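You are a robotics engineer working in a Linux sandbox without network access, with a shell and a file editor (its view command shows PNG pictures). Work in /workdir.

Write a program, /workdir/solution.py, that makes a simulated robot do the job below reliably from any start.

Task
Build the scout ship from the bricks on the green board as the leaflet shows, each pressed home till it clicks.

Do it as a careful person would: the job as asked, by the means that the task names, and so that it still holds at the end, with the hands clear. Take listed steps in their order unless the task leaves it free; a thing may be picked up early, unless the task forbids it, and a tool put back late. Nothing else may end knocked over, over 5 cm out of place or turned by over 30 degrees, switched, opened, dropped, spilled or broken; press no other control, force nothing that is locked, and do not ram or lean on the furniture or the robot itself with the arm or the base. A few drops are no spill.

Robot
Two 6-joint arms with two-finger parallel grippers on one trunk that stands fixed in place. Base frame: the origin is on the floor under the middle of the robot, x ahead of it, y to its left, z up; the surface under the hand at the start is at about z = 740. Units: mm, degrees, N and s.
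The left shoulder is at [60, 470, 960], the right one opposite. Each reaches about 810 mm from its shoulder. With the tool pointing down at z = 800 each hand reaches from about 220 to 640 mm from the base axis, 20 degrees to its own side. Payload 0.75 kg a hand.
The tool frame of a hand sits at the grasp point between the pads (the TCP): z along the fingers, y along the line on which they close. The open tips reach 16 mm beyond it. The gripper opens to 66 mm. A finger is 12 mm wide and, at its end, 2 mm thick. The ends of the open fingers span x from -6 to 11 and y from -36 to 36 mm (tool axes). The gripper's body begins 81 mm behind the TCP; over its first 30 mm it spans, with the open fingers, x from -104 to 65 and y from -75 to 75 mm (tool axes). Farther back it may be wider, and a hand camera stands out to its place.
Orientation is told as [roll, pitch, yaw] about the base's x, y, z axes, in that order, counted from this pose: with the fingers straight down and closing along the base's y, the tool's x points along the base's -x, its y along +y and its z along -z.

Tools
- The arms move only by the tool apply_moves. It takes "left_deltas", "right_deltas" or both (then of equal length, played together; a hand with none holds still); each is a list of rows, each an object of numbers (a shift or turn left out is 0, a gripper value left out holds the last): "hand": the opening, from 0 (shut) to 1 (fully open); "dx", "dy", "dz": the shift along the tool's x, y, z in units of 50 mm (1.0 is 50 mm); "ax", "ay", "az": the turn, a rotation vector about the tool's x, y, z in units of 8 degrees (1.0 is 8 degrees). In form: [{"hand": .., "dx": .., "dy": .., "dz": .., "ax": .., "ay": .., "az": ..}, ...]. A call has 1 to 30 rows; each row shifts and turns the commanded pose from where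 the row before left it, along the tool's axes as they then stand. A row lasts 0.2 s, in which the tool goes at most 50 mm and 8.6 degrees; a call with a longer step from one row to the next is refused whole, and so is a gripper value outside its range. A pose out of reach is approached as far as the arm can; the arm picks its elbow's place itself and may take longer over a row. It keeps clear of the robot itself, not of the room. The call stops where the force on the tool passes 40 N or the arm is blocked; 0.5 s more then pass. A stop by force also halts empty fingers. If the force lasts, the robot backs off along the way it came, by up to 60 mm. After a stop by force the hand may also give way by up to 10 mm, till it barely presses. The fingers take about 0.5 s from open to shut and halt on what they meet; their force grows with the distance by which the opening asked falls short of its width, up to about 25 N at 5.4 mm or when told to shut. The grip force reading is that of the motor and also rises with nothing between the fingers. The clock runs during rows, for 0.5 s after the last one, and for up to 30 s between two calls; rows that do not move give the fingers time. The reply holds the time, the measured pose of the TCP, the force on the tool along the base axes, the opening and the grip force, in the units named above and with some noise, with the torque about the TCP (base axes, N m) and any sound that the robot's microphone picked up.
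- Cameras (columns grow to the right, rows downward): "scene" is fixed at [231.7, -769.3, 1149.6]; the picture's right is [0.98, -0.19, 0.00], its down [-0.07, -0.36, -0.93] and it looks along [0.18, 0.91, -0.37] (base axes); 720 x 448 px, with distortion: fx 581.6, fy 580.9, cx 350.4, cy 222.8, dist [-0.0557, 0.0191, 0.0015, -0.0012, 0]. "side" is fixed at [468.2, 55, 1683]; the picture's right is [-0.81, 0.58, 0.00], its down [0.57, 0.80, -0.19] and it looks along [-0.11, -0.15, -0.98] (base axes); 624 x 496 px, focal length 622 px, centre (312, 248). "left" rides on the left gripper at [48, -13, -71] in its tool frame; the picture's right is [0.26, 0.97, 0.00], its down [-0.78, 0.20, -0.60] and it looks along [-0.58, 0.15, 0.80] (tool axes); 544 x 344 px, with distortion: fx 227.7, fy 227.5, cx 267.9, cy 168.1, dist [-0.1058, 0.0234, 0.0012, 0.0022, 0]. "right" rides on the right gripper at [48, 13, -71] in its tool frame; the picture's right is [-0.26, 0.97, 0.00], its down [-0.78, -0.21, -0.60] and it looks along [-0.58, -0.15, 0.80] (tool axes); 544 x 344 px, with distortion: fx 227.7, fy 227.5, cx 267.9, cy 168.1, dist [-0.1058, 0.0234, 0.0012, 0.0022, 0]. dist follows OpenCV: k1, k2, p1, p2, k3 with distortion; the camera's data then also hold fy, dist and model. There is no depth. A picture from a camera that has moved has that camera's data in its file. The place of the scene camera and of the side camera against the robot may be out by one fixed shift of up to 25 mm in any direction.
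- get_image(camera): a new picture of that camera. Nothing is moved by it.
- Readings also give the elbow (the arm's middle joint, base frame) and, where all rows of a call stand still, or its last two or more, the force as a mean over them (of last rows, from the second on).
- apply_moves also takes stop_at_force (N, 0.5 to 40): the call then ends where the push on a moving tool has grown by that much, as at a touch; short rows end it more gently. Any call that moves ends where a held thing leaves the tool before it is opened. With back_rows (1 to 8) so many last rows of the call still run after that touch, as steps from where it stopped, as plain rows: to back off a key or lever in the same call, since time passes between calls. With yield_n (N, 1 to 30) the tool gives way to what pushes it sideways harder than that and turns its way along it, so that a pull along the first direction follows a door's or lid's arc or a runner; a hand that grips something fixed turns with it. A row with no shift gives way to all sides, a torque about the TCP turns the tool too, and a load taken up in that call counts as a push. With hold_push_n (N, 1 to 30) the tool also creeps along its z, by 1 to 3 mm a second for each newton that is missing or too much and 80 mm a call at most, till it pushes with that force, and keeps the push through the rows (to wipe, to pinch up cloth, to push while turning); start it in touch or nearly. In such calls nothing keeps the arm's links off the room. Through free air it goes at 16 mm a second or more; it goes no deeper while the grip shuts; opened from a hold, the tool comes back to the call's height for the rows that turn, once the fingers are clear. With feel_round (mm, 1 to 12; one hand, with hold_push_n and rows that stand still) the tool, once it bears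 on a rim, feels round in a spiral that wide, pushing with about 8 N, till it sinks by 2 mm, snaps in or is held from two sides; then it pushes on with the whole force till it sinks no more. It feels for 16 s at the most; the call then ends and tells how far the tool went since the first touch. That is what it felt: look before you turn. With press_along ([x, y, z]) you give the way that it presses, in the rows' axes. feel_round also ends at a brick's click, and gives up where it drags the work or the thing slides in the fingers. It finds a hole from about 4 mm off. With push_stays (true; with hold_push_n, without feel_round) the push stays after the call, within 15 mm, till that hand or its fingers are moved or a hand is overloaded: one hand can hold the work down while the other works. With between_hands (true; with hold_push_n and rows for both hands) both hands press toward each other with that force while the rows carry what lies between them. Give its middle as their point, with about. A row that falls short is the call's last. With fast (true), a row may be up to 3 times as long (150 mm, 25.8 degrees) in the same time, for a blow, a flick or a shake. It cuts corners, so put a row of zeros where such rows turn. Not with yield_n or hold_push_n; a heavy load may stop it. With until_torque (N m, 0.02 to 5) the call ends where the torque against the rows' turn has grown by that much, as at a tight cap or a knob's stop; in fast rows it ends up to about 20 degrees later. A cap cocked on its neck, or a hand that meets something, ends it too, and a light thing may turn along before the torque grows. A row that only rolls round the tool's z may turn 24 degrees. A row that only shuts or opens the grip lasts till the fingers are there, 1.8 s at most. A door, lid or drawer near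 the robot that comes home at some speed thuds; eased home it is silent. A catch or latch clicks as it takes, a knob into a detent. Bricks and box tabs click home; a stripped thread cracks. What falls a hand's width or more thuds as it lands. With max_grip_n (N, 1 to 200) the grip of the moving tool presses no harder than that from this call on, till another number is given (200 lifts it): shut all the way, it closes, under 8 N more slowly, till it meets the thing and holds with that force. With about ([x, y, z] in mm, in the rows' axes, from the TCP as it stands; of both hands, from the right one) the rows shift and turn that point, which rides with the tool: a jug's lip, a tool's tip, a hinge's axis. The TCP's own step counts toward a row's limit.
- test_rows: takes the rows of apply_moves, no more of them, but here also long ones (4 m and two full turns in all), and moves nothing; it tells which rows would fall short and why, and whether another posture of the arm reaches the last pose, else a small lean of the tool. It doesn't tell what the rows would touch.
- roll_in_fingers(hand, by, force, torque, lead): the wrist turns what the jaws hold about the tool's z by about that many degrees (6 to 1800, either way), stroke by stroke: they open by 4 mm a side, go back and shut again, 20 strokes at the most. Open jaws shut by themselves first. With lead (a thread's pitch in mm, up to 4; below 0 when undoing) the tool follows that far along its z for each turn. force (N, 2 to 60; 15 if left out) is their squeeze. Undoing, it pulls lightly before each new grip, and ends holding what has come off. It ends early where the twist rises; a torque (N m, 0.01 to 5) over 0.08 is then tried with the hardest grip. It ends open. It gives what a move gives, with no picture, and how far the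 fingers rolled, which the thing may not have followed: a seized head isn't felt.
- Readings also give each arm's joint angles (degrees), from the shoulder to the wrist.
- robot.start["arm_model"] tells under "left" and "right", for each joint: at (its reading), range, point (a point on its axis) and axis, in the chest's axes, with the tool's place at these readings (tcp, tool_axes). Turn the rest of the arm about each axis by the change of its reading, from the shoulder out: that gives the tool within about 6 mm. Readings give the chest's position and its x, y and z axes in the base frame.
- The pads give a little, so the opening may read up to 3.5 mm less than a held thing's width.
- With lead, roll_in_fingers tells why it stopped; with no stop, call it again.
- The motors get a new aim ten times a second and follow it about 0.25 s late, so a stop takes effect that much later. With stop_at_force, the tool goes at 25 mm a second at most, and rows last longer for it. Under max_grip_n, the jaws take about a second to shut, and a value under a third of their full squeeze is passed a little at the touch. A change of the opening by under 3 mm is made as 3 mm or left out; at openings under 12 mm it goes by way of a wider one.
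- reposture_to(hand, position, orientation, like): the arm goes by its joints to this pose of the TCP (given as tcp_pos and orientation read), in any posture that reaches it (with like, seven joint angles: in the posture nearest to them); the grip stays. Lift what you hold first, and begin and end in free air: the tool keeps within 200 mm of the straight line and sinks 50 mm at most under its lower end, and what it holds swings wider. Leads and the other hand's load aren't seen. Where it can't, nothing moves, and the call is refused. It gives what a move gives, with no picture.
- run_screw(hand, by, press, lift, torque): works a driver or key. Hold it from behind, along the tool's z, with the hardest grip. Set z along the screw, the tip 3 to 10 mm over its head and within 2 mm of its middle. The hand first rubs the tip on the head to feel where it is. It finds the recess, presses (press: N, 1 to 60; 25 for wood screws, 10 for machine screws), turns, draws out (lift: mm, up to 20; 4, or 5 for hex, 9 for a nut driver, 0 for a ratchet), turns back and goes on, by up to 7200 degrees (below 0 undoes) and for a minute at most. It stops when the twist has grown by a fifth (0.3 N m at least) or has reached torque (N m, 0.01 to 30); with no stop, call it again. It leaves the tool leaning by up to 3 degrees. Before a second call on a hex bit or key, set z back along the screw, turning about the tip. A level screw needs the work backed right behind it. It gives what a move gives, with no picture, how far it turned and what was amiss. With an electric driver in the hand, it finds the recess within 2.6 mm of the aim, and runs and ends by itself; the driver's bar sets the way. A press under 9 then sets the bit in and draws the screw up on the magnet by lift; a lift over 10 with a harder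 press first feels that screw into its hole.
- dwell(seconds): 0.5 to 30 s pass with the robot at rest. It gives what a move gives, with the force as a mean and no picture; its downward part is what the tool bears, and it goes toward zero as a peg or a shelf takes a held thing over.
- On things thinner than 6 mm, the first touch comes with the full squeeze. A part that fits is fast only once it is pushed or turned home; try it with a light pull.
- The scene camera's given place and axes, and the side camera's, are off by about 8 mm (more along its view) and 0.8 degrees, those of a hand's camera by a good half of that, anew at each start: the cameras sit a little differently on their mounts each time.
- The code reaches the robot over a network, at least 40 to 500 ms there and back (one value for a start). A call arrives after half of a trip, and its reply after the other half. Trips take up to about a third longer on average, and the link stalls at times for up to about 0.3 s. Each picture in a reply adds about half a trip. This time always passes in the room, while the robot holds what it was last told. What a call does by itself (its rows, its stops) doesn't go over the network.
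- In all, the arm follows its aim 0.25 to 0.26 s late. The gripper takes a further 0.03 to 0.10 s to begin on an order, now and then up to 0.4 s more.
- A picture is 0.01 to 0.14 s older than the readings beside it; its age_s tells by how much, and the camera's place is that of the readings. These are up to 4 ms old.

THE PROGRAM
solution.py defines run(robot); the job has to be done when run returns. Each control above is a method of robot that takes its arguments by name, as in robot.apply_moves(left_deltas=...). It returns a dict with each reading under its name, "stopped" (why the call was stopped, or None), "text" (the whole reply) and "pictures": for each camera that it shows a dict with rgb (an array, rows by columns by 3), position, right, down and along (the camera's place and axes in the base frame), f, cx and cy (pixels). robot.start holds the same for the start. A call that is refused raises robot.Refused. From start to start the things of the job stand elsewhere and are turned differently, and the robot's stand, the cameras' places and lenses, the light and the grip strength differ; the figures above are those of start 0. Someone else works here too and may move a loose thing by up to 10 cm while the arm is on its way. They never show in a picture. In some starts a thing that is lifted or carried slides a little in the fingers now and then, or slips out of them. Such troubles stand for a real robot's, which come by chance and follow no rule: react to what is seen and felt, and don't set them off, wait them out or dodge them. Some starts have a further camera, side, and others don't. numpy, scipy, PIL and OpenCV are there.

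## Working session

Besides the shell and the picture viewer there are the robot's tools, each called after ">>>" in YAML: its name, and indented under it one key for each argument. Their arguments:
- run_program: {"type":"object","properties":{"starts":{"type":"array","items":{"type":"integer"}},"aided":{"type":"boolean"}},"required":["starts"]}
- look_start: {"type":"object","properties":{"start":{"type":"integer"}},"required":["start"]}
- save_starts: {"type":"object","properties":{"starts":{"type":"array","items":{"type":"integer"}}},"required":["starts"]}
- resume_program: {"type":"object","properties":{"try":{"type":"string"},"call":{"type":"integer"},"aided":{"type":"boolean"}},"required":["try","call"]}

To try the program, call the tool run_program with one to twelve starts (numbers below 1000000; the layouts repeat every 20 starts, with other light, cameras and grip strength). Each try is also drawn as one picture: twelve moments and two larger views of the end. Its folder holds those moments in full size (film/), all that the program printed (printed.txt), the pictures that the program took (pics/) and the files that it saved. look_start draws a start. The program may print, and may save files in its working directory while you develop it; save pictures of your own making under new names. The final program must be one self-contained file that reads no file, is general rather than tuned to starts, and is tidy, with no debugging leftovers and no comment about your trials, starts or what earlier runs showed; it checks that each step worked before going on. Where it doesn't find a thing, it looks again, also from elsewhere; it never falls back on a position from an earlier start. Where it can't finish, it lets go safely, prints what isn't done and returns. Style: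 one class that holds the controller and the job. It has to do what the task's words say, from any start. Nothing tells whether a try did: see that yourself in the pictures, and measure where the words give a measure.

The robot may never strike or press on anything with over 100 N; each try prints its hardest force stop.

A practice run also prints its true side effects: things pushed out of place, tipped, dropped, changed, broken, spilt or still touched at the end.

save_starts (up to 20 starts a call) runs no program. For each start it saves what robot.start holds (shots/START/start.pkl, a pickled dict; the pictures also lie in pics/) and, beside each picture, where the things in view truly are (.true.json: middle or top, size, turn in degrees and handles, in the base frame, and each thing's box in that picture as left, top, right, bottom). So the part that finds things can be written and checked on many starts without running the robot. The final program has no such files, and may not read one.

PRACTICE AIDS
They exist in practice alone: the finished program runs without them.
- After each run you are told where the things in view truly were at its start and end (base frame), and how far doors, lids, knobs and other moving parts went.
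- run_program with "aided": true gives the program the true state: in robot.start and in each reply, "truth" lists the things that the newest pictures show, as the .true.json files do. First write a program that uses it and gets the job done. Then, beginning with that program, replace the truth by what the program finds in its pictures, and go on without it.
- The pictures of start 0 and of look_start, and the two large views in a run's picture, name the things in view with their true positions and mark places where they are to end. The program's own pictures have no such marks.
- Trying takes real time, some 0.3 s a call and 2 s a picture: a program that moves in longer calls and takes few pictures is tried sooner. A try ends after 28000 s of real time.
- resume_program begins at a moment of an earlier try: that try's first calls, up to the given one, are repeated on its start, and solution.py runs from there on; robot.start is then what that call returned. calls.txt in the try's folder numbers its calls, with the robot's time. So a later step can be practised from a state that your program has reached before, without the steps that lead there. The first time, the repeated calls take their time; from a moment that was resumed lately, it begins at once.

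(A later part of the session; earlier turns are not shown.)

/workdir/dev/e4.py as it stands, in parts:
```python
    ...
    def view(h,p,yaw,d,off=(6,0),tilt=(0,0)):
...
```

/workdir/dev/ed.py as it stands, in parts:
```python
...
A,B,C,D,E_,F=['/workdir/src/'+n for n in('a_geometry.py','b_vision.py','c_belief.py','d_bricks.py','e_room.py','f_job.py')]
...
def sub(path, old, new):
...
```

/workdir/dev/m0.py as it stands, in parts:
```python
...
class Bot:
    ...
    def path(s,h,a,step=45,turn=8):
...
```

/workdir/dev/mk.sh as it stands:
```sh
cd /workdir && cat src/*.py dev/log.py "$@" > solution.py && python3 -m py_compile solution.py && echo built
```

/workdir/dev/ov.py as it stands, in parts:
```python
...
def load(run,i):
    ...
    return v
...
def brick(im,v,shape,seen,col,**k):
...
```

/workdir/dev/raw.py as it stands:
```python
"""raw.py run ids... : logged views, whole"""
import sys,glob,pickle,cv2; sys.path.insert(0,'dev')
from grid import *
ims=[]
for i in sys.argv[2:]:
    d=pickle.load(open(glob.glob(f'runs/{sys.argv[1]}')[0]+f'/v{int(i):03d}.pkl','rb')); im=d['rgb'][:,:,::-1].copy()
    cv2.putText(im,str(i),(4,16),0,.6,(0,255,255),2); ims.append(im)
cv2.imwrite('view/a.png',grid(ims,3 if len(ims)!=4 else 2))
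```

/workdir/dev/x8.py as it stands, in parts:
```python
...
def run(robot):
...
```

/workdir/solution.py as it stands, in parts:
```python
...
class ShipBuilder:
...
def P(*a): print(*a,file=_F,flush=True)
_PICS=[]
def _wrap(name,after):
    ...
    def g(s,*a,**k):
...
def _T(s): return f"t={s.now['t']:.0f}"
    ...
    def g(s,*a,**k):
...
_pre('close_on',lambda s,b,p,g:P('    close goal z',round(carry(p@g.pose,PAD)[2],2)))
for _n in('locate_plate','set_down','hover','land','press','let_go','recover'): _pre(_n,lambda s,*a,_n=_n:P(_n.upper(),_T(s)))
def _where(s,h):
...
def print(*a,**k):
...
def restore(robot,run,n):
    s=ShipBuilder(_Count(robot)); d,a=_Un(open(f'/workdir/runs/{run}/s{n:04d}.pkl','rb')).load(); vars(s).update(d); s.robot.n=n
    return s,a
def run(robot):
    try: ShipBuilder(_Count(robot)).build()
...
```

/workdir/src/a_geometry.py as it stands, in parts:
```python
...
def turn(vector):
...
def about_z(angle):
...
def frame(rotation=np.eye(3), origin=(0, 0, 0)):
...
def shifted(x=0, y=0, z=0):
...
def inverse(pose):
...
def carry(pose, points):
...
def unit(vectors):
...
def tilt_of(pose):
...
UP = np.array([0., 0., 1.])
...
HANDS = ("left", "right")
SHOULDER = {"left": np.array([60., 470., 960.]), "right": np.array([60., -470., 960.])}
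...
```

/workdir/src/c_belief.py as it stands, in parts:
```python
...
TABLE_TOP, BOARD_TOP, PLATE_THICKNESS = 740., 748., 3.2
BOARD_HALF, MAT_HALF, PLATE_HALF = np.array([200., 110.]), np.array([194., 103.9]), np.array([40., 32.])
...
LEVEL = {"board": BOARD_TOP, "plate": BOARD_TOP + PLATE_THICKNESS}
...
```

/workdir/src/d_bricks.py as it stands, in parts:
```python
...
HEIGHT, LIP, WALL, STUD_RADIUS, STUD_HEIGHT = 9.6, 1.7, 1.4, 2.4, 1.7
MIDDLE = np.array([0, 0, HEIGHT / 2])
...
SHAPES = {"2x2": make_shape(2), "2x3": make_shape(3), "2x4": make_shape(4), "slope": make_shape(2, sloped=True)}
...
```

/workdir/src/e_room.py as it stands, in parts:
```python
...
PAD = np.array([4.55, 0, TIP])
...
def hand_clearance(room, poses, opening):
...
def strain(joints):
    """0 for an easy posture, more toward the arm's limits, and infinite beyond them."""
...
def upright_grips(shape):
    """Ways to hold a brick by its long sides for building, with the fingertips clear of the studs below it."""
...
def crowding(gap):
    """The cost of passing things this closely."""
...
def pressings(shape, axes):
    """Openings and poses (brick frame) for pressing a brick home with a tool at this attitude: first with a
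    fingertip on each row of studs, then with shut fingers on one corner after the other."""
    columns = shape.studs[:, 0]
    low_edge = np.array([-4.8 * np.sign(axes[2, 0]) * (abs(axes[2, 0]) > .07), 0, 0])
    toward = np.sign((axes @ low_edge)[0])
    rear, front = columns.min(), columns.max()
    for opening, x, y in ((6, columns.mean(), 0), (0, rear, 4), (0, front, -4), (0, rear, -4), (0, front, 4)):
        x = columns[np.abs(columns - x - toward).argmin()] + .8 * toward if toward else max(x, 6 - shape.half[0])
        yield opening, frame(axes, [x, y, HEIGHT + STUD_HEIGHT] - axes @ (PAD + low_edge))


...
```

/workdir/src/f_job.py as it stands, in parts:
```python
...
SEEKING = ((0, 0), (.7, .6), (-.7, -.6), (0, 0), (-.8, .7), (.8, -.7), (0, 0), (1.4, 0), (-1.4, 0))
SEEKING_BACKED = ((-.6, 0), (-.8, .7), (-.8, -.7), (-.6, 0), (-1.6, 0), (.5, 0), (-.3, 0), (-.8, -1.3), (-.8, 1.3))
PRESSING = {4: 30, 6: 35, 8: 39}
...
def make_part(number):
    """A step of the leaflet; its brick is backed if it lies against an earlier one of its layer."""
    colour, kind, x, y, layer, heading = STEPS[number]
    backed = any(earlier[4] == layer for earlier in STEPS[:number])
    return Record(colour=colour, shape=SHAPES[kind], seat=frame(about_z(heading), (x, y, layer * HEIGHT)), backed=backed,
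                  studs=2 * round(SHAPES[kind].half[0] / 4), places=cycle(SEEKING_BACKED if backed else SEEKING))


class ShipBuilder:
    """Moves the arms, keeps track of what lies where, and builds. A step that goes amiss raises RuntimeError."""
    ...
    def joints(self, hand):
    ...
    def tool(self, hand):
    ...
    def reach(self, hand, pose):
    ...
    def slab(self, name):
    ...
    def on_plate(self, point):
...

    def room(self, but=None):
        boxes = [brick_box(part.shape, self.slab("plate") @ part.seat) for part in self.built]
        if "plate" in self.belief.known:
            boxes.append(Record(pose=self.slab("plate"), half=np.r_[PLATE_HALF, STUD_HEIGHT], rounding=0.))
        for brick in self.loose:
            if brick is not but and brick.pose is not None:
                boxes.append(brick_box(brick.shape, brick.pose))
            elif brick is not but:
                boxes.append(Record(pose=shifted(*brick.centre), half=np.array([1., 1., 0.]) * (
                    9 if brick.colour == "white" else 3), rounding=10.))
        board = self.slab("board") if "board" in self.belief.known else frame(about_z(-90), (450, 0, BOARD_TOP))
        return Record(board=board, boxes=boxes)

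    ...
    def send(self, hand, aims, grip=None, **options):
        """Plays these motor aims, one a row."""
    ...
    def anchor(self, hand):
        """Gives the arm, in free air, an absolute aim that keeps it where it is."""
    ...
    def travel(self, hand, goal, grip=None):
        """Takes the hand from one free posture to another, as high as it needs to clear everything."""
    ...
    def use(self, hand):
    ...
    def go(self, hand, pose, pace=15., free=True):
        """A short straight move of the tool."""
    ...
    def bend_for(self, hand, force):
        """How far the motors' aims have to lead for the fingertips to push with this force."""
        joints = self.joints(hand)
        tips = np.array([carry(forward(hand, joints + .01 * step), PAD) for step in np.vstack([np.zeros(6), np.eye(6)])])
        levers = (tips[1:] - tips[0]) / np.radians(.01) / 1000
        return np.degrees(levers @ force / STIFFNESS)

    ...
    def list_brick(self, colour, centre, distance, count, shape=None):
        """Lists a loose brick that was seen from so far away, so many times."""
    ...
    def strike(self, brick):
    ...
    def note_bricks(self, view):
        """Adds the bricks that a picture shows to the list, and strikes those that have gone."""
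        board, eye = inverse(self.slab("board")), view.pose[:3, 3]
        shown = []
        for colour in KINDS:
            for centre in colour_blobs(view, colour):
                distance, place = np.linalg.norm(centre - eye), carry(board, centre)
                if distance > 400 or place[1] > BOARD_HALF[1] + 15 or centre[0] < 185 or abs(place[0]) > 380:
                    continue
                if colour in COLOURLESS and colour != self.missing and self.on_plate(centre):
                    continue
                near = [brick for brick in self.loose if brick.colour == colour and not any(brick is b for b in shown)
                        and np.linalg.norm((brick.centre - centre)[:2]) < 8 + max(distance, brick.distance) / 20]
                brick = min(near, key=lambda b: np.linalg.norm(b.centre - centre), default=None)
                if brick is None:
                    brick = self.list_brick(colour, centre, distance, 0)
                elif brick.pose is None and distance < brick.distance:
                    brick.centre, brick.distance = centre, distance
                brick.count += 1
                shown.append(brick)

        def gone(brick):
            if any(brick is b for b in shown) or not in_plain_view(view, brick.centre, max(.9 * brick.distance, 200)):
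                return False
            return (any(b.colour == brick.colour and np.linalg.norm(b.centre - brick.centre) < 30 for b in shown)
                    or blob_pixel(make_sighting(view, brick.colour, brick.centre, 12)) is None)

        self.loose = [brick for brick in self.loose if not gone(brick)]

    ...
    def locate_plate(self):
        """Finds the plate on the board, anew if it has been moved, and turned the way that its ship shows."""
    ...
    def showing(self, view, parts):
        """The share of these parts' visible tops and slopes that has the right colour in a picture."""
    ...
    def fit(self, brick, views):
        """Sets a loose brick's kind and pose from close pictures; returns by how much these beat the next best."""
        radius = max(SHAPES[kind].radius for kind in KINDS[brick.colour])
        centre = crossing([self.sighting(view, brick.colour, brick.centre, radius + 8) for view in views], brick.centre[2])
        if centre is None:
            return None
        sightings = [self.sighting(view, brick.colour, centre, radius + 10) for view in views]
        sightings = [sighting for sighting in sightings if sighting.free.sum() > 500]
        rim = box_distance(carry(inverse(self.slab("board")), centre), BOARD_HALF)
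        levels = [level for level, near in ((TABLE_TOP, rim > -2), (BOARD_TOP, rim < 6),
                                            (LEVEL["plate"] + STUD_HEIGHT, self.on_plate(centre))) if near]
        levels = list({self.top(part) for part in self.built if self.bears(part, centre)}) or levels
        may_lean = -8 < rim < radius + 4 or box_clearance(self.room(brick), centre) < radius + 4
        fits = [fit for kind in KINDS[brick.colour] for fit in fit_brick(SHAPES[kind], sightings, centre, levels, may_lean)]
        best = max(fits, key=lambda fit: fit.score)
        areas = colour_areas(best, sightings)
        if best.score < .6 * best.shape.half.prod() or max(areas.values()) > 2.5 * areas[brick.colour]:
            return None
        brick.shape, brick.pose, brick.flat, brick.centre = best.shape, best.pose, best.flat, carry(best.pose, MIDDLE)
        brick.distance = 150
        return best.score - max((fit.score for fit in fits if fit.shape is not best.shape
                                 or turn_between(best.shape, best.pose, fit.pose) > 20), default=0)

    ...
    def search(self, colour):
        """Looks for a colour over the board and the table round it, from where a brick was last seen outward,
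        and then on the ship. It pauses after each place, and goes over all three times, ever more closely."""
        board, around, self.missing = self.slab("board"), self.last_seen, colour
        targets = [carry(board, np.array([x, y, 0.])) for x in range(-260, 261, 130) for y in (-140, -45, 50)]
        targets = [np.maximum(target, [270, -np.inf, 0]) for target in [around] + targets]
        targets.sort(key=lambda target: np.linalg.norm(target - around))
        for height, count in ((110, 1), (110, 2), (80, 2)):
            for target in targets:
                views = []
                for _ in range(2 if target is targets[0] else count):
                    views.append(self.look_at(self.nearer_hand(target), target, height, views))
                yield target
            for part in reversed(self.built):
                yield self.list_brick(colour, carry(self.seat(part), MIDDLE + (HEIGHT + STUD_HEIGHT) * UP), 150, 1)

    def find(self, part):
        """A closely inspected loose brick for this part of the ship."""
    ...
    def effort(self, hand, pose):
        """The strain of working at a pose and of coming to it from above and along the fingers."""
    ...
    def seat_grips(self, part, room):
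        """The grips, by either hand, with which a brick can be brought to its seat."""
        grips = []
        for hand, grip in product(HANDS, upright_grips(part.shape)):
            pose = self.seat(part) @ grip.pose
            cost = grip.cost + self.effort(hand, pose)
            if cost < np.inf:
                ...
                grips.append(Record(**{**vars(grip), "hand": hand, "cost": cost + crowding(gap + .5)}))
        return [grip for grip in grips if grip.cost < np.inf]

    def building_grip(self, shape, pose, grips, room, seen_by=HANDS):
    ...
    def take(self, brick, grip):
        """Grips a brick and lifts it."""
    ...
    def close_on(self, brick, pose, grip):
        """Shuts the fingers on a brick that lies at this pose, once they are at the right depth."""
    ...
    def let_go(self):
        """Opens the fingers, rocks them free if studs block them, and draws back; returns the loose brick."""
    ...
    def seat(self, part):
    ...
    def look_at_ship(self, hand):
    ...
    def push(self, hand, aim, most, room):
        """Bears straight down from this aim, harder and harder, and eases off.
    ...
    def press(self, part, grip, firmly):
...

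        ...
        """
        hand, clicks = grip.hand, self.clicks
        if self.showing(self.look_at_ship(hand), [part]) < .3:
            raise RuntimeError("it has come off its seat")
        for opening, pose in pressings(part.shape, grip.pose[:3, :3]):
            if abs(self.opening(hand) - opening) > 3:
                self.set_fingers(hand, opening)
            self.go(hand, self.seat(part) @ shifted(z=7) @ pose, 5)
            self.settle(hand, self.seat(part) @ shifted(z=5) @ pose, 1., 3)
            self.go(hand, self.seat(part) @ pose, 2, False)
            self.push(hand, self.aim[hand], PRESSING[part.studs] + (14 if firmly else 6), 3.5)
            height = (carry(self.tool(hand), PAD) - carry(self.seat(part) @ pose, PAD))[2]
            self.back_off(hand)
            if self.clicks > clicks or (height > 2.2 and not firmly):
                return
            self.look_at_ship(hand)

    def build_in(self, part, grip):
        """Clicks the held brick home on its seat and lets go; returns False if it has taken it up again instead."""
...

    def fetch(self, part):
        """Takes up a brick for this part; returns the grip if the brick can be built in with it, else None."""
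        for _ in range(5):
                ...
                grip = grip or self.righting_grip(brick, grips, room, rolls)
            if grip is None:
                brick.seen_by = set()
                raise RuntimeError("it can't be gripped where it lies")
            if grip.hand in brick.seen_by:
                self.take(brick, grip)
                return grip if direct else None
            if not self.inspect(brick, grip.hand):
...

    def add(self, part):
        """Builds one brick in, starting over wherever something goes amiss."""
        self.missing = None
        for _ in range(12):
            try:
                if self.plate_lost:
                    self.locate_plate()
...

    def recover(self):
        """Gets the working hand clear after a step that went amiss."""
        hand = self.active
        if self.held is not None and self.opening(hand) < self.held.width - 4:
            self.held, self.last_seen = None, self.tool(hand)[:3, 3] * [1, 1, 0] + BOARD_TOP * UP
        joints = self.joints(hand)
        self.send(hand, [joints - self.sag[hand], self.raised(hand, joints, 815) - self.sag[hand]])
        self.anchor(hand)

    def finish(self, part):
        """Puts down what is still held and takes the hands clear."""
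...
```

View /workdir/view/a.png

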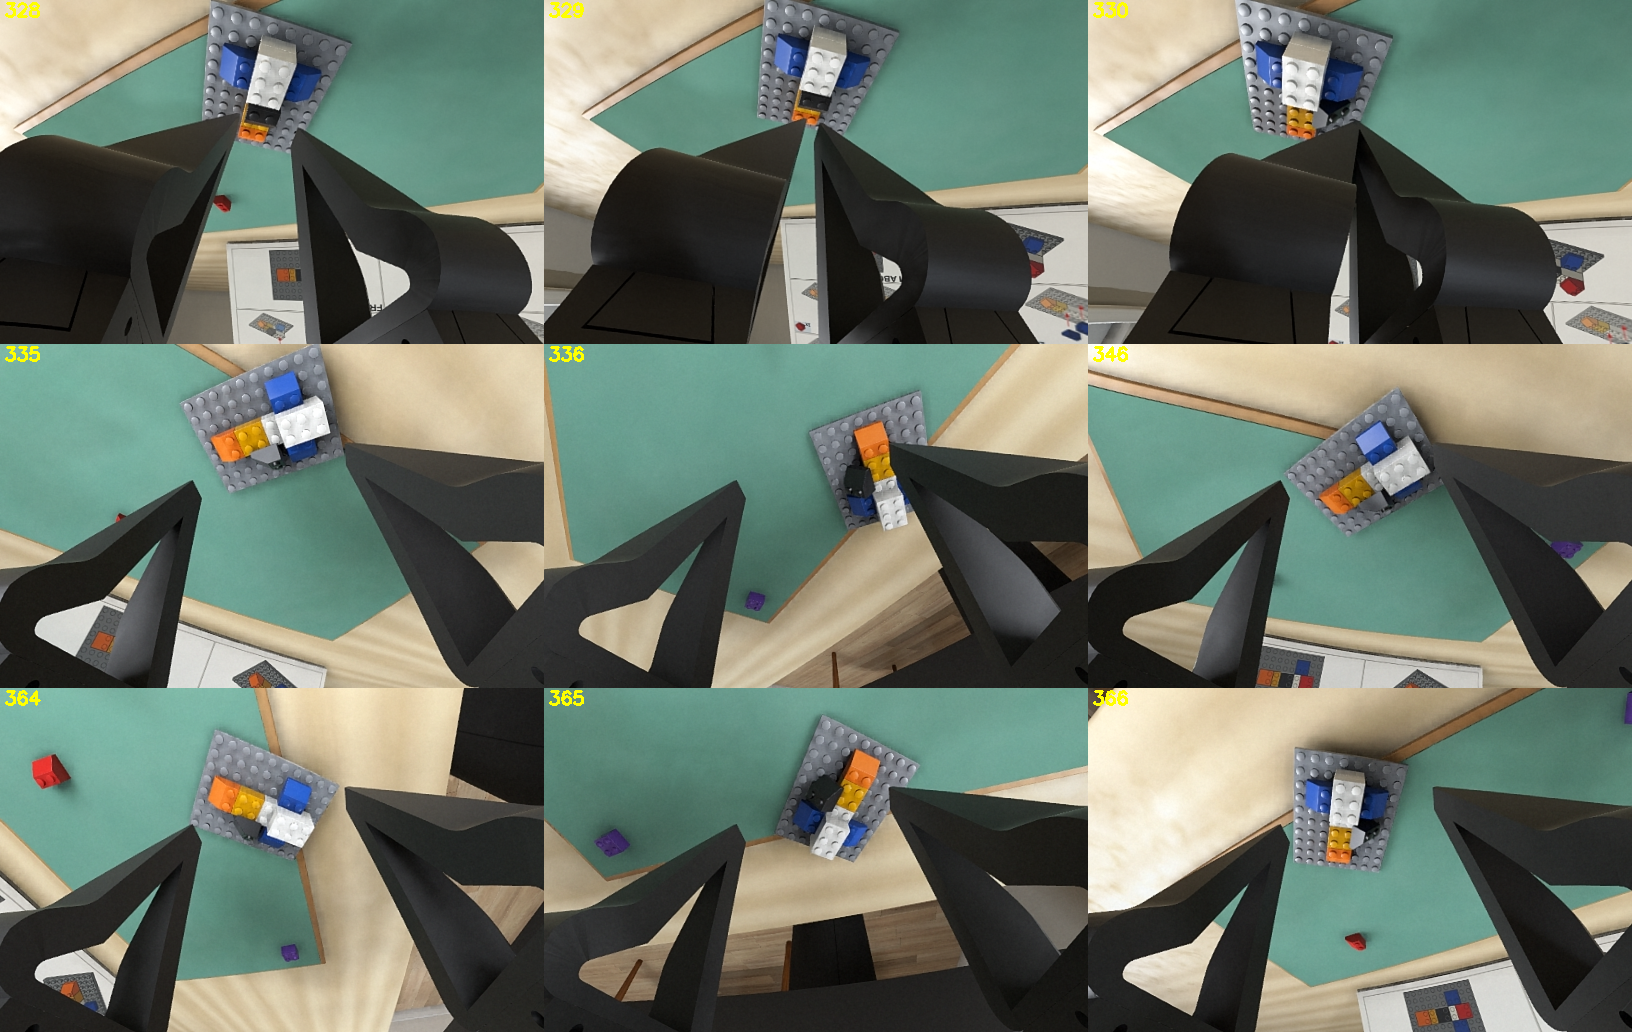

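```bash
cd /workdir && python3 dev/pr.py '0[23][0-9]_*' all > /tmp/all.txt; python3 - <<'E'
import re,collections
st=collections.defaultdict(collections.Counter); run=None
for l in open('/tmp/all.txt'):
    if l.startswith('##'): run=l.split()[1]; continue
    m=re.match(r'(\w+) p(-?\d+) t\d+(.*)',l)
    if not m or int(run[:3])<26: continue
    r=m[3]
    k='nohover' if ' s(' not in r else 'click_s' if 'CLICK' in r and ' P' not in r else 'click_P1' if 'CLICK' in r and r.count(' P')==1 else 'click_Pn' if 'CLICK' in r else 'retry' if 'lifted True' in r and '!' not in r else 'bad'
    p=int(m[2]); st[0 if p<4 else 8 if p<12 else 15 if p<19 else 22 if p<26 else 30][k]+=1
for p in sorted(st): print(p,sum(st[p].values()),dict(st[p]))
E
sed -n 1,104p src/e_room.py
```

```text
0 135 {'click_P1': 13, 'click_s': 105, 'nohover': 9, 'bad': 3, 'click_Pn': 3, 'retry': 2}
8 31 {'click_s': 21, 'bad': 3, 'nohover': 3, 'click_P1': 2, 'click_Pn': 2}
15 19 {'nohover': 2, 'click_s': 9, 'bad': 3, 'click_P1': 2, 'click_Pn': 2, 'retry': 1}
22 7 {'nohover': 1, 'click_s': 3, 'click_P1': 1, 'bad': 2}
# ---------------------------------------------------------------- room for the hands

PAD = np.array([4.55, 0, TIP])
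BODY = np.array([[x, y, z] for x, half, levels in (
    (-112, 24, (-85, -150)), (-70, 24, (-85,)), (65, 25, (-68, -90)), (28, 75, (-75, -111)), (-28, 75, (-75, -111)),
    (-33, 60, (-40,)), (27, 60, (-40,)), (-45, 45, (-220,)), (45, 45, (-220,)))
    for y in np.linspace(-half, half, 5) for z in levels], float)
LOWEST_ANGLES = np.array([-100., -40, 22, -85, 18, -170])
HIGHEST_ANGLES = np.array([100., 68, 150, 85, 122, 170])
PITCHES = (0, 12, -12, 24, -24, 32, -32, 38, -38, 44, -44, 50, -50)


def hand_points(opening):
    """Points on the hand (tool axes), and the room that each needs beyond what the fingertips need."""
    corners = np.vstack([finger_points(opening, side, (0, 3, 6, 10, 15, 22, 30, 40)) for side in (-1, 1)])
    points = np.vstack([corners, corners.reshape(-1, 2, 2, 3).mean(1).reshape(-1, 3), BODY])
    return points, np.minimum(.07 * (TIP - points[:, 2]), 7)


def brick_box(shape, pose):
    half = np.r_[shape.half, (HEIGHT + STUD_HEIGHT) / 2]
    return Record(pose=pose @ shifted(z=half[2]), half=half, rounding=0.)


def box_clearance(room, points):
    return np.min([box_distance(carry(inverse(box.pose), points), box.half) - box.rounding for box in room.boxes]
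                  + [np.full(points.shape[:-1], np.inf)], 0)


def clearance(room, points):
    """The distance of points from the table, the board, the leaflet behind it, the robot's stand and the boxes."""
    on_board = carry(inverse(room.board), points)
    x, z = points[..., 0], points[..., 2]
    gaps = [z - TABLE_TOP, box_distance(on_board + 4 * UP, np.r_[BOARD_HALF, 4]),
            .85 * (BOARD_HALF[1] + 18 + .6 * (z - TABLE_TOP) - on_board[..., 1]), np.maximum(x - 185, z - 838)]
    return np.minimum(np.min(gaps, 0), box_clearance(room, points))


def hand_clearance(room, poses, opening):
    points, slack = hand_points(opening)
    return (clearance(room, np.array([carry(pose, points) for pose in poses])) - slack).min()


def strain(joints):
    """0 for an easy posture, more toward the arm's limits, and infinite beyond them."""
    if joints is None or (joints < LOWEST_ANGLES).any() or (joints > HIGHEST_ANGLES).any():
        return np.inf
    return np.square(np.maximum(16 - np.minimum(joints - LOWEST_ANGLES, HIGHEST_ANGLES - joints), 0)).sum() / 8


def in_steps(hand, stops, pace, swing=8.):
    """Joint angles from the first stop on through the others, at most so many mm and degrees of the tool apart."""
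    path = []
    for first, last in zip(stops, stops[1:]):
        count, excess = 1, 1.
        while excess >= 1:
            count = int(np.ceil(count * excess))
            leg = np.linspace(first, last, count + 1)
            poses = [forward(hand, joints) for joints in leg]
            steps = np.array([step_between(a, b) for a, b in zip(poses, poses[1:])])
            excess = max(np.linalg.norm(steps[:, :3], axis=1).max() / pace,
                         np.linalg.norm(steps[:, 3:], axis=1).max() / swing) * 1.0001
        path += list(leg[1:])
    return path


def grip_at(point, closing, approach):
    """The tool's pose that puts the middle between its fingertips on a point."""
    axes = np.c_[np.cross(closing, approach), closing, approach]
    return frame(axes, point - axes @ PAD)


def upright_grips(shape):
    """Ways to hold a brick by its long sides for building, with the fingertips clear of the studs below it."""
    for pitch, side in product((0, 8, -8, 15, -15, 22, -22), (1, -1)):
        point, closing = np.array([.8, 0, 4.6 + 4.6 * abs(np.sin(np.radians(pitch)))]), np.array([0., side, 0.])
        yield Record(pose=grip_at(point, closing, about_y(pitch) @ -UP), closing=closing, width=2 * shape.half[1],
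                     cost=abs(pitch))


def any_grips(shape, pose, rolls):
    """Ways to hold a brick that lies anyhow; a roll leans the fingers toward one of the two faces they take."""
    down = -pose[2, :3]
    for axis, side, pitch, roll, depth in product((0, 1), (1, -1), PITCHES, rolls, (1.5, 0, -1.5)):
        closing = np.eye(3)[axis] * side
        if abs(closing @ down) > .6:
            continue
        approach = turn(pitch * closing) @ unit(down - closing * (closing @ down))
        point = MIDDLE
        if shape.sloped:
            point = np.array([0, 0, 2.5] if axis == 0 else [-1.5, 0, 4.2])
            if axis == 0 and abs(approach[1]) < .55:
                continue
        lean = turn(roll * np.cross(closing, approach))
        yield Record(pose=grip_at(point + depth * approach, lean @ closing, lean @ approach), closing=closing,
                     width=2 * shape.half[axis], cost=.2 * abs(pitch) + 2 * abs(roll) + 3 * (1.5 - depth)
                     + 20 * abs(closing @ down) + 10 * (shape.sloped > axis))


def crowding(gap):
    """The cost of passing things this closely."""
    return 3 * max(3 - gap, 0) ** 2 if gap > .5 else np.inf
```

```bash
cd /workdir && cat dev/sf.py | head -20; cat > dev/tl.py <<'E'
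import sys,glob,pickle,re
for n in sorted(glob.glob('src/*.py')): exec(compile(open(n).read(),n,'exec'))
np.set_printoptions(precision=0,suppress=True,linewidth=220)
class U(pickle.Unpickler):
    def persistent_load(s,k): return cycle(SEEKING) if k=='cycle' else SHAPES[k]
for d in sorted(glob.glob(f'runs/{sys.argv[1]}')):
    for n in re.findall(r'SNAP build_in (\d+)',open(d+'/o.txt').read()):
        st,(part,grip)=U(open(f'{d}/s{int(n):04d}.pkl','rb')).load()
        s=ShipBuilder.__new__(ShipBuilder); vars(s).update(st)
        pitch=180-tilt_of(grip.pose)
        if pitch<4: continue
        gs=s.seat_grips(part,s.room()); b=min(gs,key=lambda g:g.cost)
        me=[g for g in gs if g.hand==grip.hand and np.allclose(g.pose,grip.pose)]
        T=s.seat(part)@grip.pose; out=unit((T[:3,3]-SHOULDER[grip.hand])*[1,1,0])
        print(d[5:],n,part.colour,grip.hand,'p',round(pitch),'out',round(np.degrees(T[:3,2]@out)),'seatcost',round(me[0].cost) if me else None,'total',round(grip.cost),'r',round(np.linalg.norm((s.seat(part)[:3,3]-SHOULDER[grip.hand])[:2])),'| best',b.hand,round(180-tilt_of(b.pose)),round(b.cost))
E
python3 dev/tl.py '03[49]_*'
```

```text
"""sf.py pattern: rebuilds the sideways force of each slide step"""
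import re,glob,sys,numpy as np
exec(open('src/a_geometry.py').read())
H=[0,0,0,90,-90,0,0,0]
rows=[]
for f in sorted(sum((glob.glob(f'runs/{p}/o.txt') for p in sys.argv[1:]),[])):
    k=-1; steps=None
    for l in open(f):
        if l.startswith('====='): k+=1; seat=np.array(re.findall(r'\[([^\]]*)\]',l)[0].split(),float)
        if l.startswith('  view'):
            hand={'l':'left','r':'right'}[l.split()[3]]; pl=np.array(re.findall(r'\[([^\]]*)\]',l)[-1].split(),float)[3:]
        v=[np.array(x.replace(',',' ').split(),float) for x in re.findall(r'\[([^\]]*)\]',l)] if l.startswith(('  landed','      t=','      seen [','  slid')) else None
        if l.startswith('  landed'): steps=[(v[0][:3],v[2][2])]
        elif l.startswith('      seen [') and steps is not None: steps=[(v[0][:3],6)]
        elif l.startswith('      t=') and steps is not None: steps.append((v[0][:3],v[1][2]))
        elif l.startswith('  slid') and steps:
            pos=pl[:2]+about_z(pl[2])[:2,:2]@seat[:2]; o=unit(pos-SHOULDER[hand][:2]); ax=np.array([o,[-o[1],o[0]]])@about_z(pl[2]+H[k])[:2,:2]
            F=np.zeros(2); s=[]
            for (a,la),(b,lb) in zip(steps,steps[1:]):
                miss=ax@(v[0]-a[:2]); F=np.where(F*miss<0,.3*F,F)+[.9,.4]*miss/max(np.linalg.norm(miss),.6)
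034_start40 297 white right p 8 out -7 seatcost 8 total 9 r 449 | best right 0 0
034_start42 193 yellow left p 8 out 7 seatcost 11 total 11 r 586 | best left 8 11
034_start42 277 orange left p 8 out 7 seatcost 16 total 17 r 599 | best left 8 16
034_start44 131 yellow left p 22 out 20 seatcost 28 total 28 r 646 | best right 0 0
034_start44 239 blue right p 15 out -9 seatcost 21 total 27 r 415 | best right 0 0
034_start45 57 white right p 8 out 7 seatcost 12 total 12 r 591 | best left 0 0
034_start45 288 orange left p 15 out 12 seatcost 15 total 49 r 514 | best left 0 0
034_start45 395 orange left p 15 out 12 seatcost 15 total 49 r 516 | best left 0 0
034_start45 651 red left p 8 out -7 seatcost 16 total 20 r 561 | best left 0 0
034_start49 67 white left p 15 out -13 seatcost 15 total 29 r 486 | best left 0 0
034_start49 174 orange left p 15 out -14 seatcost 24 total 75 r 519 | best left 0 0
034_start49 454 white left p 8 out -7 seatcost 8 total 12 r 475 | best left 0 0
034_start49 610 red left p 15 out -13 seatcost 16 total 17 r 470 | best left 0 0
034_start51 132 orange right p 8 out 4 seatcost 19 total 19 r 596 | best left 0 9
034_start51 249 blue left p 15 out 12 seatcost 21 total 31 r 568 | best right 0 0
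034_start52 57 white right p 8 out 6 seatcost 13 total 14 r 595 | best left 0 0
034_start52 446 red left p 15 out 10 seatcost 15 total 26 r 557 | best left 0 0
034_start53 155 orange right p 8 out 7 seatcost 10 total 10 r 579 | best left 0 1
034_start53 199 blue left p 8 out 4 seatcost 13 total 13 r 585 | best right 0 0
034_start53 243 blue left p 15 out 8 seatcost 31 total 31 r 602 | best right 0 6
034_start53 399 red left p 8 out 7 seatcost 11 total 13 r 598 | best right 0 0
034_start55 208 yellow left p 22 out 20 seatcost 36 total 36 r 652 | best right 0 0
034_start55 278 orange right p 15 out 1 seatcost 19 total 26 r 534 | best right 0 0
034_start55 428 white right p 22 out -1 seatcost 22 total 32 r 531 | best right 0 0
034_start58 106 yellow left p 8 out 6 seatcost 13 total 13 r 586 | best right 0 0
034_start58 477 black right p 8 out 1 seatcost 8 total 11 r 513 | best right 0 0
034_start59 119 yellow left p 8 out 7 seatcost 8 total 25 r 574 | best left 0 4
034_start59 364 blue left p 8 out 4 seatcost 35 total 35 r 607 | best right 0 3
034_start59 522 red right p 8 out -6 seatcost 11 total 25 r 544 | best right 0 0
039_start55 464 white left p 15 out 14 seatcost 17 total 41 r 621 | best right 0 0
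039_start55 510 black left p 22 out 20 seatcost 29 total 29 r 638 | best right 0 0
```

```bash
cd /workdir && cat dev/ed.py && python3 - <<'E'
import sys; sys.path.insert(0,'dev')
from ed import *
sub(E_,'''first with a
    fingertip on each row of studs, then with shut fingers on one corner after the other."""''','''first with a
    fingertip on each row of studs, then with shut fingers toward one corner after the other."""''')
sub(E_,"((6, columns.mean(), 0), (0, rear, 4), (0, front, -4), (0, rear, -4), (0, front, 4))","((6, columns.mean(), 0), (0, rear, 2.6), (0, front, -2.6), (0, rear, -2.6), (0, front, 2.6))")
sub(F,'''        if self.showing(self.look_at_ship(hand), [part]) < .3:
            raise RuntimeError("it has come off its seat")
        for opening, pose in pressings(part.shape, grip.pose[:3, :3]):
''','''        for opening, pose in pressings(part.shape, grip.pose[:3, :3]):
            if self.showing(self.look_at_ship(hand), [part]) < .3:
                raise RuntimeError("it has come off its seat")
''')
sub(F,'''            self.push(hand, self.aim[hand], PRESSING[part.studs] + (14 if firmly else 6), 3.5)
''','''            self.push(hand, self.aim[hand], PRESSING[part.studs] + (14 if firmly else 6), 3.5)
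''')
sub(F,'''            if self.clicks > clicks or (height > 2.2 and not firmly):
                return
            self.look_at_ship(hand)
''','''            if self.clicks > clicks or (height > 2.2 and not firmly):
                return
            if height < -4:
                raise RuntimeError("it has come off its seat")
''')
sub(F,'''        joints = self.joints(hand)
        self.send(hand, [joints - self.sag[hand], self.raised''','''        joints = self.joints(hand)
        if "plate" in self.belief.known and hand_clearance(self.room(), [self.tool(hand)], self.opening(hand)) < 20:
            self.plate_lost |= self.on_plate(self.tool(hand)[:3, 3])
        self.send(hand, [joints - self.sag[hand], self.raised''')
sub(F,'''        """The grips, by either hand, with which a brick can be brought to its seat."""''','''        """The better grips, by either hand, for bringing a brick to its seat; the choice widens with each attempt."""''')
sub(F,'''        return [grip for grip in grips if grip.cost < np.inf]
''','''        limit = min((grip.cost for grip in grips), default=0) + 9.5 + 4 * max(part.attempts - 3, 0)
        return [grip for grip in grips if grip.cost < limit]
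''')
sub(F,'''places=cycle(SEEKING_BACKED if backed else SEEKING))''','''attempts=0,
                  places=cycle(SEEKING_BACKED if backed else SEEKING))''')
sub(F,'''        for _ in range(12):
            try:
                if self.plate_lost:''','''        for part.attempts in range(1, 15):
            try:
                if self.plate_lost:''')
E
grep -n "on_plate" src/f_job.py | head -20; grep -n "def box_distance" -A6 src/*.py
```

```text
import re
A,B,C,D,E_,F=['/workdir/src/'+n for n in('a_geometry.py','b_vision.py','c_belief.py','d_bricks.py','e_room.py','f_job.py')]
L='/workdir/dev/log.py'
def sub(path, old, new):
    s=open(path).read(); assert s.count(old)==1,(path,old[:70],s.count(old)); open(path,'w').write(s.replace(old,new))
def method(name, new, path=F):
    """replace a whole method / function"""
    s=open(path).read()
    m=re.search(r'^( *)def '+name+r'\(',s,re.M); assert m,name
    ind=m[1]; n=re.search(r'\n\n(?:\n(?=\S)|(?= {0,%d}\S))'%len(ind),s[m.start():])
    end=m.start()+n.start()+1 if n else len(s)
    open(path,'w').write(s[:m.start()]+new.lstrip('\n')+s[end:])
62:    def on_plate(self, point):
271:                if colour in COLOURLESS and colour != self.missing and self.on_plate(centre):
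412:                                            (LEVEL["plate"] + STUD_HEIGHT, self.on_plate(centre))) if near]
635:        if "plate" in view.fitting or not self.on_plate(carry(start @ self.held.pose, MIDDLE)):
874:                    if other is not brick and self.on_plate(other.centre):
919:            self.plate_lost |= self.on_plate(self.tool(hand)[:3, 3])
src/a_geometry.py:77:def box_distance(points, half):
src/a_geometry.py-78-    """Signed distance of points from a box centred on the origin."""
src/a_geometry.py-79-    beyond = np.abs(points[..., :len(half)]) - half
src/a_geometry.py-80-    return np.linalg.norm(np.maximum(beyond, 0), axis=-1) + np.minimum(beyond.max(-1), 0)
src/a_geometry.py-81-
src/a_geometry.py-82-
src/a_geometry.py-83-UP = np.array([0., 0., 1.])
```

```bash
cd /workdir && python3 - <<'E'
import sys; sys.path.insert(0,'dev')
from ed import *
sub(F,'''        if "plate" in self.belief.known and hand_clearance(self.room(), [self.tool(hand)], self.opening(hand)) < 20:
            self.plate_lost |= self.on_plate(self.tool(hand)[:3, 3])
''','')
sub(F,'''        hand = self.active
        if self.held is not None and self.opening(hand) < self.held.width - 4:
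            self.held, self.last_seen = None, self.tool(hand)[:3, 3] * [1, 1, 0] + BOARD_TOP * UP
''','''        hand = self.active
        tips = carry(self.tool(hand), PAD)
        self.plate_lost |= self.on_plate(tips) and tips[2] < LEVEL["plate"] + 3 * HEIGHT
        if self.held is not None and self.opening(hand) < self.held.width - 4:
            self.held, self.last_seen = None, tips * [1, 1, 0] + BOARD_TOP * UP
''')
sub(F,'''        for part.attempts in range(1, 15):
            try:
''','''        while part.attempts < 14:
            part.attempts += 1
            try:
''')
sub(F,'''    def fetch(self, part):
''','''    def tipping_plan(self, point):
        """How to take the ship by one of its bricks and tip the plate toward this point on it, or None."""
        plate, room, options = self.slab("plate"), self.room(), []
        outward = unit((point - self.seat(self.built[0])[:3, 3]) * [1, 1, 0])
        for part, hand in product(self.built, HANDS):
            for grip in upright_grips(part.shape):
                pose = self.seat(part) @ grip.pose
                gap = hand_clearance(room, [pose, pose @ shifted(z=-10)], grip.width + 8)
                cost = grip.cost + crowding(gap + .5) + self.effort(hand, pose)
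                for tilt, swing in product((60, 48, 36), (0, 25, -25, 50, -50)) if cost < np.inf else ():
                    way = about_z(swing) @ outward
                    tipped = (frame(turn(tilt * np.cross(UP, way)), plate[:3, 3] + (tilt - 10) * way + 58 * UP)
                              @ shifted(*-plate[:3, 3]) @ pose)
                    more = .4 * abs(swing) - tilt + strain(self.reach(hand, tipped))
                    if more < np.inf and hand_clearance(room, [tipped], grip.width) > 8:
                        options.append(Record(**{**vars(grip), "cost": cost + more}, hand=hand, part=part,
                                              tipped=tipped, opening=grip.width + 8))
        return min(options, key=lambda option: option.cost, default=None)

    def tip_off(self, point):
        """Lifts the plate by its ship, tips it so that a loose brick at this point slides off, and puts it back."""
        plan = self.tipping_plan(point) if self.built and self.on_plate(point) else None
        if plan is None:
            return
        hand, part = plan.hand, plan.part
        self.use(hand)
        self.travel(hand, self.reach(hand, self.seat(part) @ plan.pose @ shifted(z=-26)), plan.opening)
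        self.look_at_ship(hand)
        self.loose = [brick for brick in self.loose if not self.on_plate(brick.centre)]
        self.close_on(Record(colour=part.colour, shape=part.shape), self.seat(part), plan)
        start = self.tool(hand)
        try:
            for pose in (shifted(z=58) @ start, plan.tipped, plan.tipped):
                self.go(hand, pose, 4)
        finally:
            for height, pace in ((58, 5), (12, 6), (4, 3), (0, 2)):
                self.go(hand, shifted(z=height) @ start, pace, height > 4)
            self.strike(self.let_go())
            self.plate_lost = True
        self.locate_plate()

    def fetch(self, part):
''')
sub(F,'''            if grip is None:
                brick.seen_by = set()
                raise''','''            if grip is None or (part.attempts % 4 == 0 and self.built and self.on_plate(brick.centre)):
                brick.seen_by = set()
                self.tip_off(brick.centre)
                raise''')
sub(F,'''                yield self.list_brick(colour, carry(self.seat(part), MIDDLE + (HEIGHT + STUD_HEIGHT) * UP), 150, 1)
''','''                yield self.list_brick(colour, carry(self.seat(part), MIDDLE + (HEIGHT + STUD_HEIGHT) * UP), 150, 1)
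            self.tip_off(around)
''')
E
grep -n "t=89[0-9]\|t=90[0-9]" runs/039_start55/calls.txt | head -12; head -3 runs/039_start55/calls.txt; grep -n "SNAP" runs/039_start55/o.txt | tail -3
```

```text
1 0.9 s reposture_to
2 2.0 s reposture_to
3 4.3 s apply_moves
88:  SNAP build_in 464
135:  SNAP add 495
150:  SNAP build_in 510
```

```bash
cd /workdir && python3 - <<'E'
import sys; sys.path.insert(0,'dev')
from ed import *
sub(F,'''            if grip is None or (part.attempts % 4 == 0 and self.built and self.on_plate(brick.centre)):
                brick.seen_by = set()
''','''            if grip is None or (part.misses > 1 and self.on_plate(brick.centre)):
                brick.seen_by, part.misses = set(), 0
''')
sub(F,'''                self.take(brick, grip)
''','''                part.misses += 1
                self.take(brick, grip)
                part.misses = 0
''')
sub(F,"attempts=0,","attempts=0, misses=0,")
sub(L,"for _n in('locate_plate',","_wrap('tipping_plan',lambda s,r,p:P('TIP',_T(s),p,r and (r.hand,r.part.colour,round(r.cost),round(180-tilt_of(r.tipped)))))\nfor _n in('locate_plate',")
sub(L,"s.robot.n=n\n","s.robot.n=n\n    for k in('attempts','misses'): vars(a[0]).setdefault(k,0)\n")
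E
awk '$2>895 && $2<912' runs/039_start55/calls.txt
cat > dev/x9.py <<'E'
def run(robot):
    s,a=restore(robot,'039_start55',510); _PICS.extend([0]*300); s.part=part=a[0]
    try:
        s.held=None; s.last_seen=s.seat(part)[:3,3]; s.plate_lost=True
        for h in HANDS: s.anchor(h)
        s.add(part); s.finish(part); print('done',len(s.built))
    except Exception: P(traceback.format_exc()); print('EXC')
E
sh dev/mk.sh dev/x9.py
```

```text
586 896.7 s apply_moves
587 897.8 s apply_moves
588 899.0 s apply_moves
589 900.3 s apply_moves
590 901.4 s reposture_to
591 905.5 s apply_moves
592 909.0 s apply_moves
593 909.4 s get_image
built
```

>>> resume_program:
  try: "039_start55"
  call: 590

```text
start 55: the program ran to its end; ended at 1153 s after 153 calls; force stops 0; side effects: none; picture: runs/044_start55/film.png
truly, at the start (base frame, mm): grey base plate middle [407.0, -71.0, 750.0], turned -38.0 degrees; white two-by-four brick middle [462.0, -176.0, 754.0], turned 31.0 degrees; yellow two-by-two brick middle [411.0, 188.0, 746.0], turned 35.0 degrees; orange two-by-two sloped brick middle [509.0, -59.0, 754.0], turned 88.0 degrees; blue two-by-two sloped brick middle [463.0, 90.0, 754.0], turned -83.0 degrees; blue two-by-two sloped brick middle [519.0, -107.0, 754.0], turned -101.0 degrees; white two-by-three brick middle [474.0, 32.0, 754.0], turned -151.0 degrees; black two-by-two sloped brick middle [422.0, 50.0, 754.0], turned 11.0 degrees; red two-by-two sloped brick middle [512.0, -143.0, 754.0], turned -92.0 degrees; purple two-by-two brick middle [406.0, 91.0, 754.0], turned -86.0 degrees; building board middle [480.0, -60.0, 744.0], turned -90.0 degrees
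truly, at the end (base frame, mm): grey base plate middle [390.0, -82.0, 750.0], turned -38.0 degrees; white two-by-four brick middle [377.0, -72.0, 757.0], turned -38.0 degrees; yellow two-by-two brick middle [396.0, -87.0, 757.0], turned -39.0 degrees; orange two-by-two sloped brick middle [408.0, -97.0, 757.0], turned -38.0 degrees; blue two-by-two sloped brick middle [367.0, -85.0, 757.0], turned -128.0 degrees; white two-by-three brick middle [374.0, -70.0, 766.0], turned 142.0 degrees; black two-by-two sloped brick middle [402.0, -73.0, 761.0], turned -38.0 degrees; red two-by-two sloped brick middle [511.0, -143.0, 754.0], turned -92.0 degrees; purple two-by-two brick middle [405.0, 91.0, 754.0], turned -86.0 degrees; building board middle [479.0, -60.0, 744.0], turned -90.0 degrees
black brick: it can't be gripped where it lies
black brick: it can't be gripped where it lies
black brick: it can't be gripped where it lies
black brick: it can't be gripped where it lies
black brick: it can't be gripped where it lies
black brick: it can't be gripped where it lies
black brick: it can't be gripped where it lies
black brick: it can't be gripped where it lies
black brick: it can't be gripped where it lies
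black brick: it can't be gripped where it lies
black brick: it can't be gripped where it lies
black brick: it can't be gripped where it lies
black brick: it can't be gripped where it lies
black brick: it can't be gripped where it lies
EXC
```

```bash
cd /workdir && grep -v "SNAP" runs/044_start55/o.txt | cut -c1-130 | head -40
```

```text
===== black [0.  0.  9.6] t=904
LOCATE_PLATE t=904
  view 300 t=911 r {'b': (121, 134)} [482.44 -58.93 -89.76 419.25 -56.94 -36.52] 5
  view 301 t=916 r {'b': (69, 77)} [482.44 -58.91 -89.76 419.25 -56.92 -36.52] 5
  view 302 t=918 r {'b': (59, 66), 'p': (116, 118)} [482.42 -58.88 -89.77 392.67 -80.94 -38.28] 5
      seen None
  showing 302 0.97
  view 303 t=921 r {'b': (0, 0), 'p': (0, 0)} [482.42 -58.88 -89.77 392.67 -80.94 -38.28] 5
  view 304 t=929 r {'b': (110, 115), 'p': (70, 84)} [482.4  -58.83 -89.76 392.77 -81.09 -38.28] 5
  view 305 t=931 r {'b': (88, 93), 'p': (118, 124)} [482.33 -58.82 -89.75 392.91 -81.34 -38.36] 5
  view 306 t=936 r {'b': (71, 75), 'p': (111, 113)} [482.37 -58.83 -89.76 392.88 -81.34 -38.28] 4
  view 307 t=940 r {'b': (0, 0), 'p': (0, 0)} [482.37 -58.83 -89.76 392.88 -81.34 -38.28] 4
  view 308 t=942 r {'b': (0, 0), 'p': (7, 7)} [482.4  -58.81 -89.76 392.94 -81.36 -38.26] 3
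  fit black [165.63 -16.87 744.83] (30, True, 0, 21)
PRINT black brick: it can't be gripped where it lies
RECOVER t=942
  view 309 t=950 r {'b': (0, 0), 'p': (0, 0)} [482.4  -58.81 -89.76 392.94 -81.36 -38.26] 3
  view 310 t=952 r {'b': (0, 0), 'p': (0, 0)} [482.4  -58.81 -89.76 392.94 -81.36 -38.26] 3
  fit black [166.61 -16.03 747.89] (10, True, 90, -107)
  view 311 t=955 r {'b': (0, 1), 'p': (0, 0)} [482.4  -58.81 -89.76 392.94 -81.36 -38.26] 3
  fit black [167.1  -15.49 747.9 ] (8, True, 90, -180)
  view 312 t=958 r {'b': (0, 1), 'p': (0, 0)} [482.4  -58.81 -89.76 392.94 -81.36 -38.26] 3
  fit black [167.08 -14.93 747.9 ] (8, True, 90, 179)
PRINT black brick: it can't be gripped where it lies
RECOVER t=958
  view 313 t=965 r {'b': (0, 1), 'p': (0, 0)} [482.4  -58.81 -89.76 392.94 -81.36 -38.26] 3
  view 314 t=968 r {'b': (0, 0), 'p': (0, 0)} [482.4  -58.81 -89.76 392.94 -81.36 -38.26] 3
  fit black [167.65 -14.1  747.9 ] (5, True, 90, -161)
  view 315 t=971 r {'b': (0, 0), 'p': (0, 0)} [482.4  -58.81 -89.76 392.94 -81.36 -38.26] 3
  fit black [167.55 -13.46 747.89] (5, True, 90, -171)
  view 316 t=974 r {'b': (0, 0), 'p': (0, 0)} [482.4  -58.81 -89.76 392.94 -81.36 -38.26] 3
  fit black [167.97 -13.02 747.89] (4, True, 90, -178)
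PRINT black brick: it can't be gripped where it lies
RECOVER t=974
  view 317 t=982 r {'b': (0, 0), 'p': (0, 0)} [482.4  -58.81 -89.76 392.94 -81.36 -38.26] 3
  view 318 t=984 r {'b': (0, 0), 'p': (0, 0)} [482.4  -58.81 -89.76 392.94 -81.36 -38.26] 3
  fit black [168.27 -12.84 747.9 ] (9, True, 90, 173)
  view 319 t=987 r {'b': (0, 0), 'p': (0, 0)} [482.4  -58.81 -89.76 392.94 -81.36 -38.26] 3
  fit black [168.2  -12.57 747.89] (2, True, 90, 174)
  view 320 t=990 r {'b': (0, 1), 'p': (0, 0)} [482.4  -58.81 -89.76 392.94 -81.36 -38.26] 3
```

```bash
cd /workdir && python3 - <<'E'
import sys; sys.path.insert(0,'dev')
from ed import *
sub(F,'''    def room(self, but=None):''','''    def on_table(self, point):
        """Whether a point is on the part of the table that lies between the robot's stand and the leaflet."""
        place = carry(inverse(self.slab("board")), point)
        return point[0] > 185 and abs(place[0]) < 380 and place[1] < BOARD_HALF[1] + 15

    def room(self, but=None):''')
sub(F,'''        board, eye = inverse(self.slab("board")), view.pose[:3, 3]
        shown = []
''','''        shown = []
''')
sub(F,'''                distance, place = np.linalg.norm(centre - eye), carry(board, centre)
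                if distance > 400 or place[1] > BOARD_HALF[1] + 15 or centre[0] < 185 or abs(place[0]) > 380:
''','''                distance = np.linalg.norm(centre - view.pose[:3, 3])
                if distance > 400 or not self.on_table(centre):
''')
sub(F,'''        if centre is None:
            return None
        sightings''','''        if centre is None or not self.on_table(centre):
            return None
        sightings''')
sub(F,'''                brick.seen_by, part.misses = set(), 0
''','''                brick.seen_by, brick.shape, brick.count, part.misses = set(), None, 1, 0
''')
E
grep -n "brick.shape\b" src/f_job.py | head -30; python3 dev/raw.py 044_start55 303 307 308 309 304 305
```

```text
76:                boxes.append(brick_box(brick.shape, brick.pose))
424:        brick.shape, brick.pose, brick.flat, brick.centre = best.shape, best.pose, best.flat, carry(best.pose, MIDDLE)
472:                      and (brick.shape is part.shape or not brick.seen_by)]
479:                if (brick.seen_by or self.inspect(brick, hand)) and brick.shape is part.shape:
564:        for grip in any_grips(brick.shape, brick.pose, rolls):
568:                if cost < np.inf and (ways := ways or releases(brick.shape, in_hand)):
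575:                plan = self.set_down_plan(grip.hand, brick.shape, in_hand, brick.centre, grips, room)
589:        sighting = self.sighting(self.look(hand), brick.colour, brick.centre, brick.shape.radius + 10)
590:        prior = (resting(brick.shape, pose, carry(pose, brick.shape.hull)[:, 2].min()) if brick.flat
592:        pose = refine(brick.shape, [sighting], pose, prior)
594:        if likeness(brick.shape, sighting, inverse(sighting.camera) @ pose) < -40:
629:        self.held = Record(hand=hand, colour=brick.colour, shape=brick.shape, width=grip.width,
930:                brick.seen_by, brick.shape, brick.count, part.misses = set(), None, 1, 0
```

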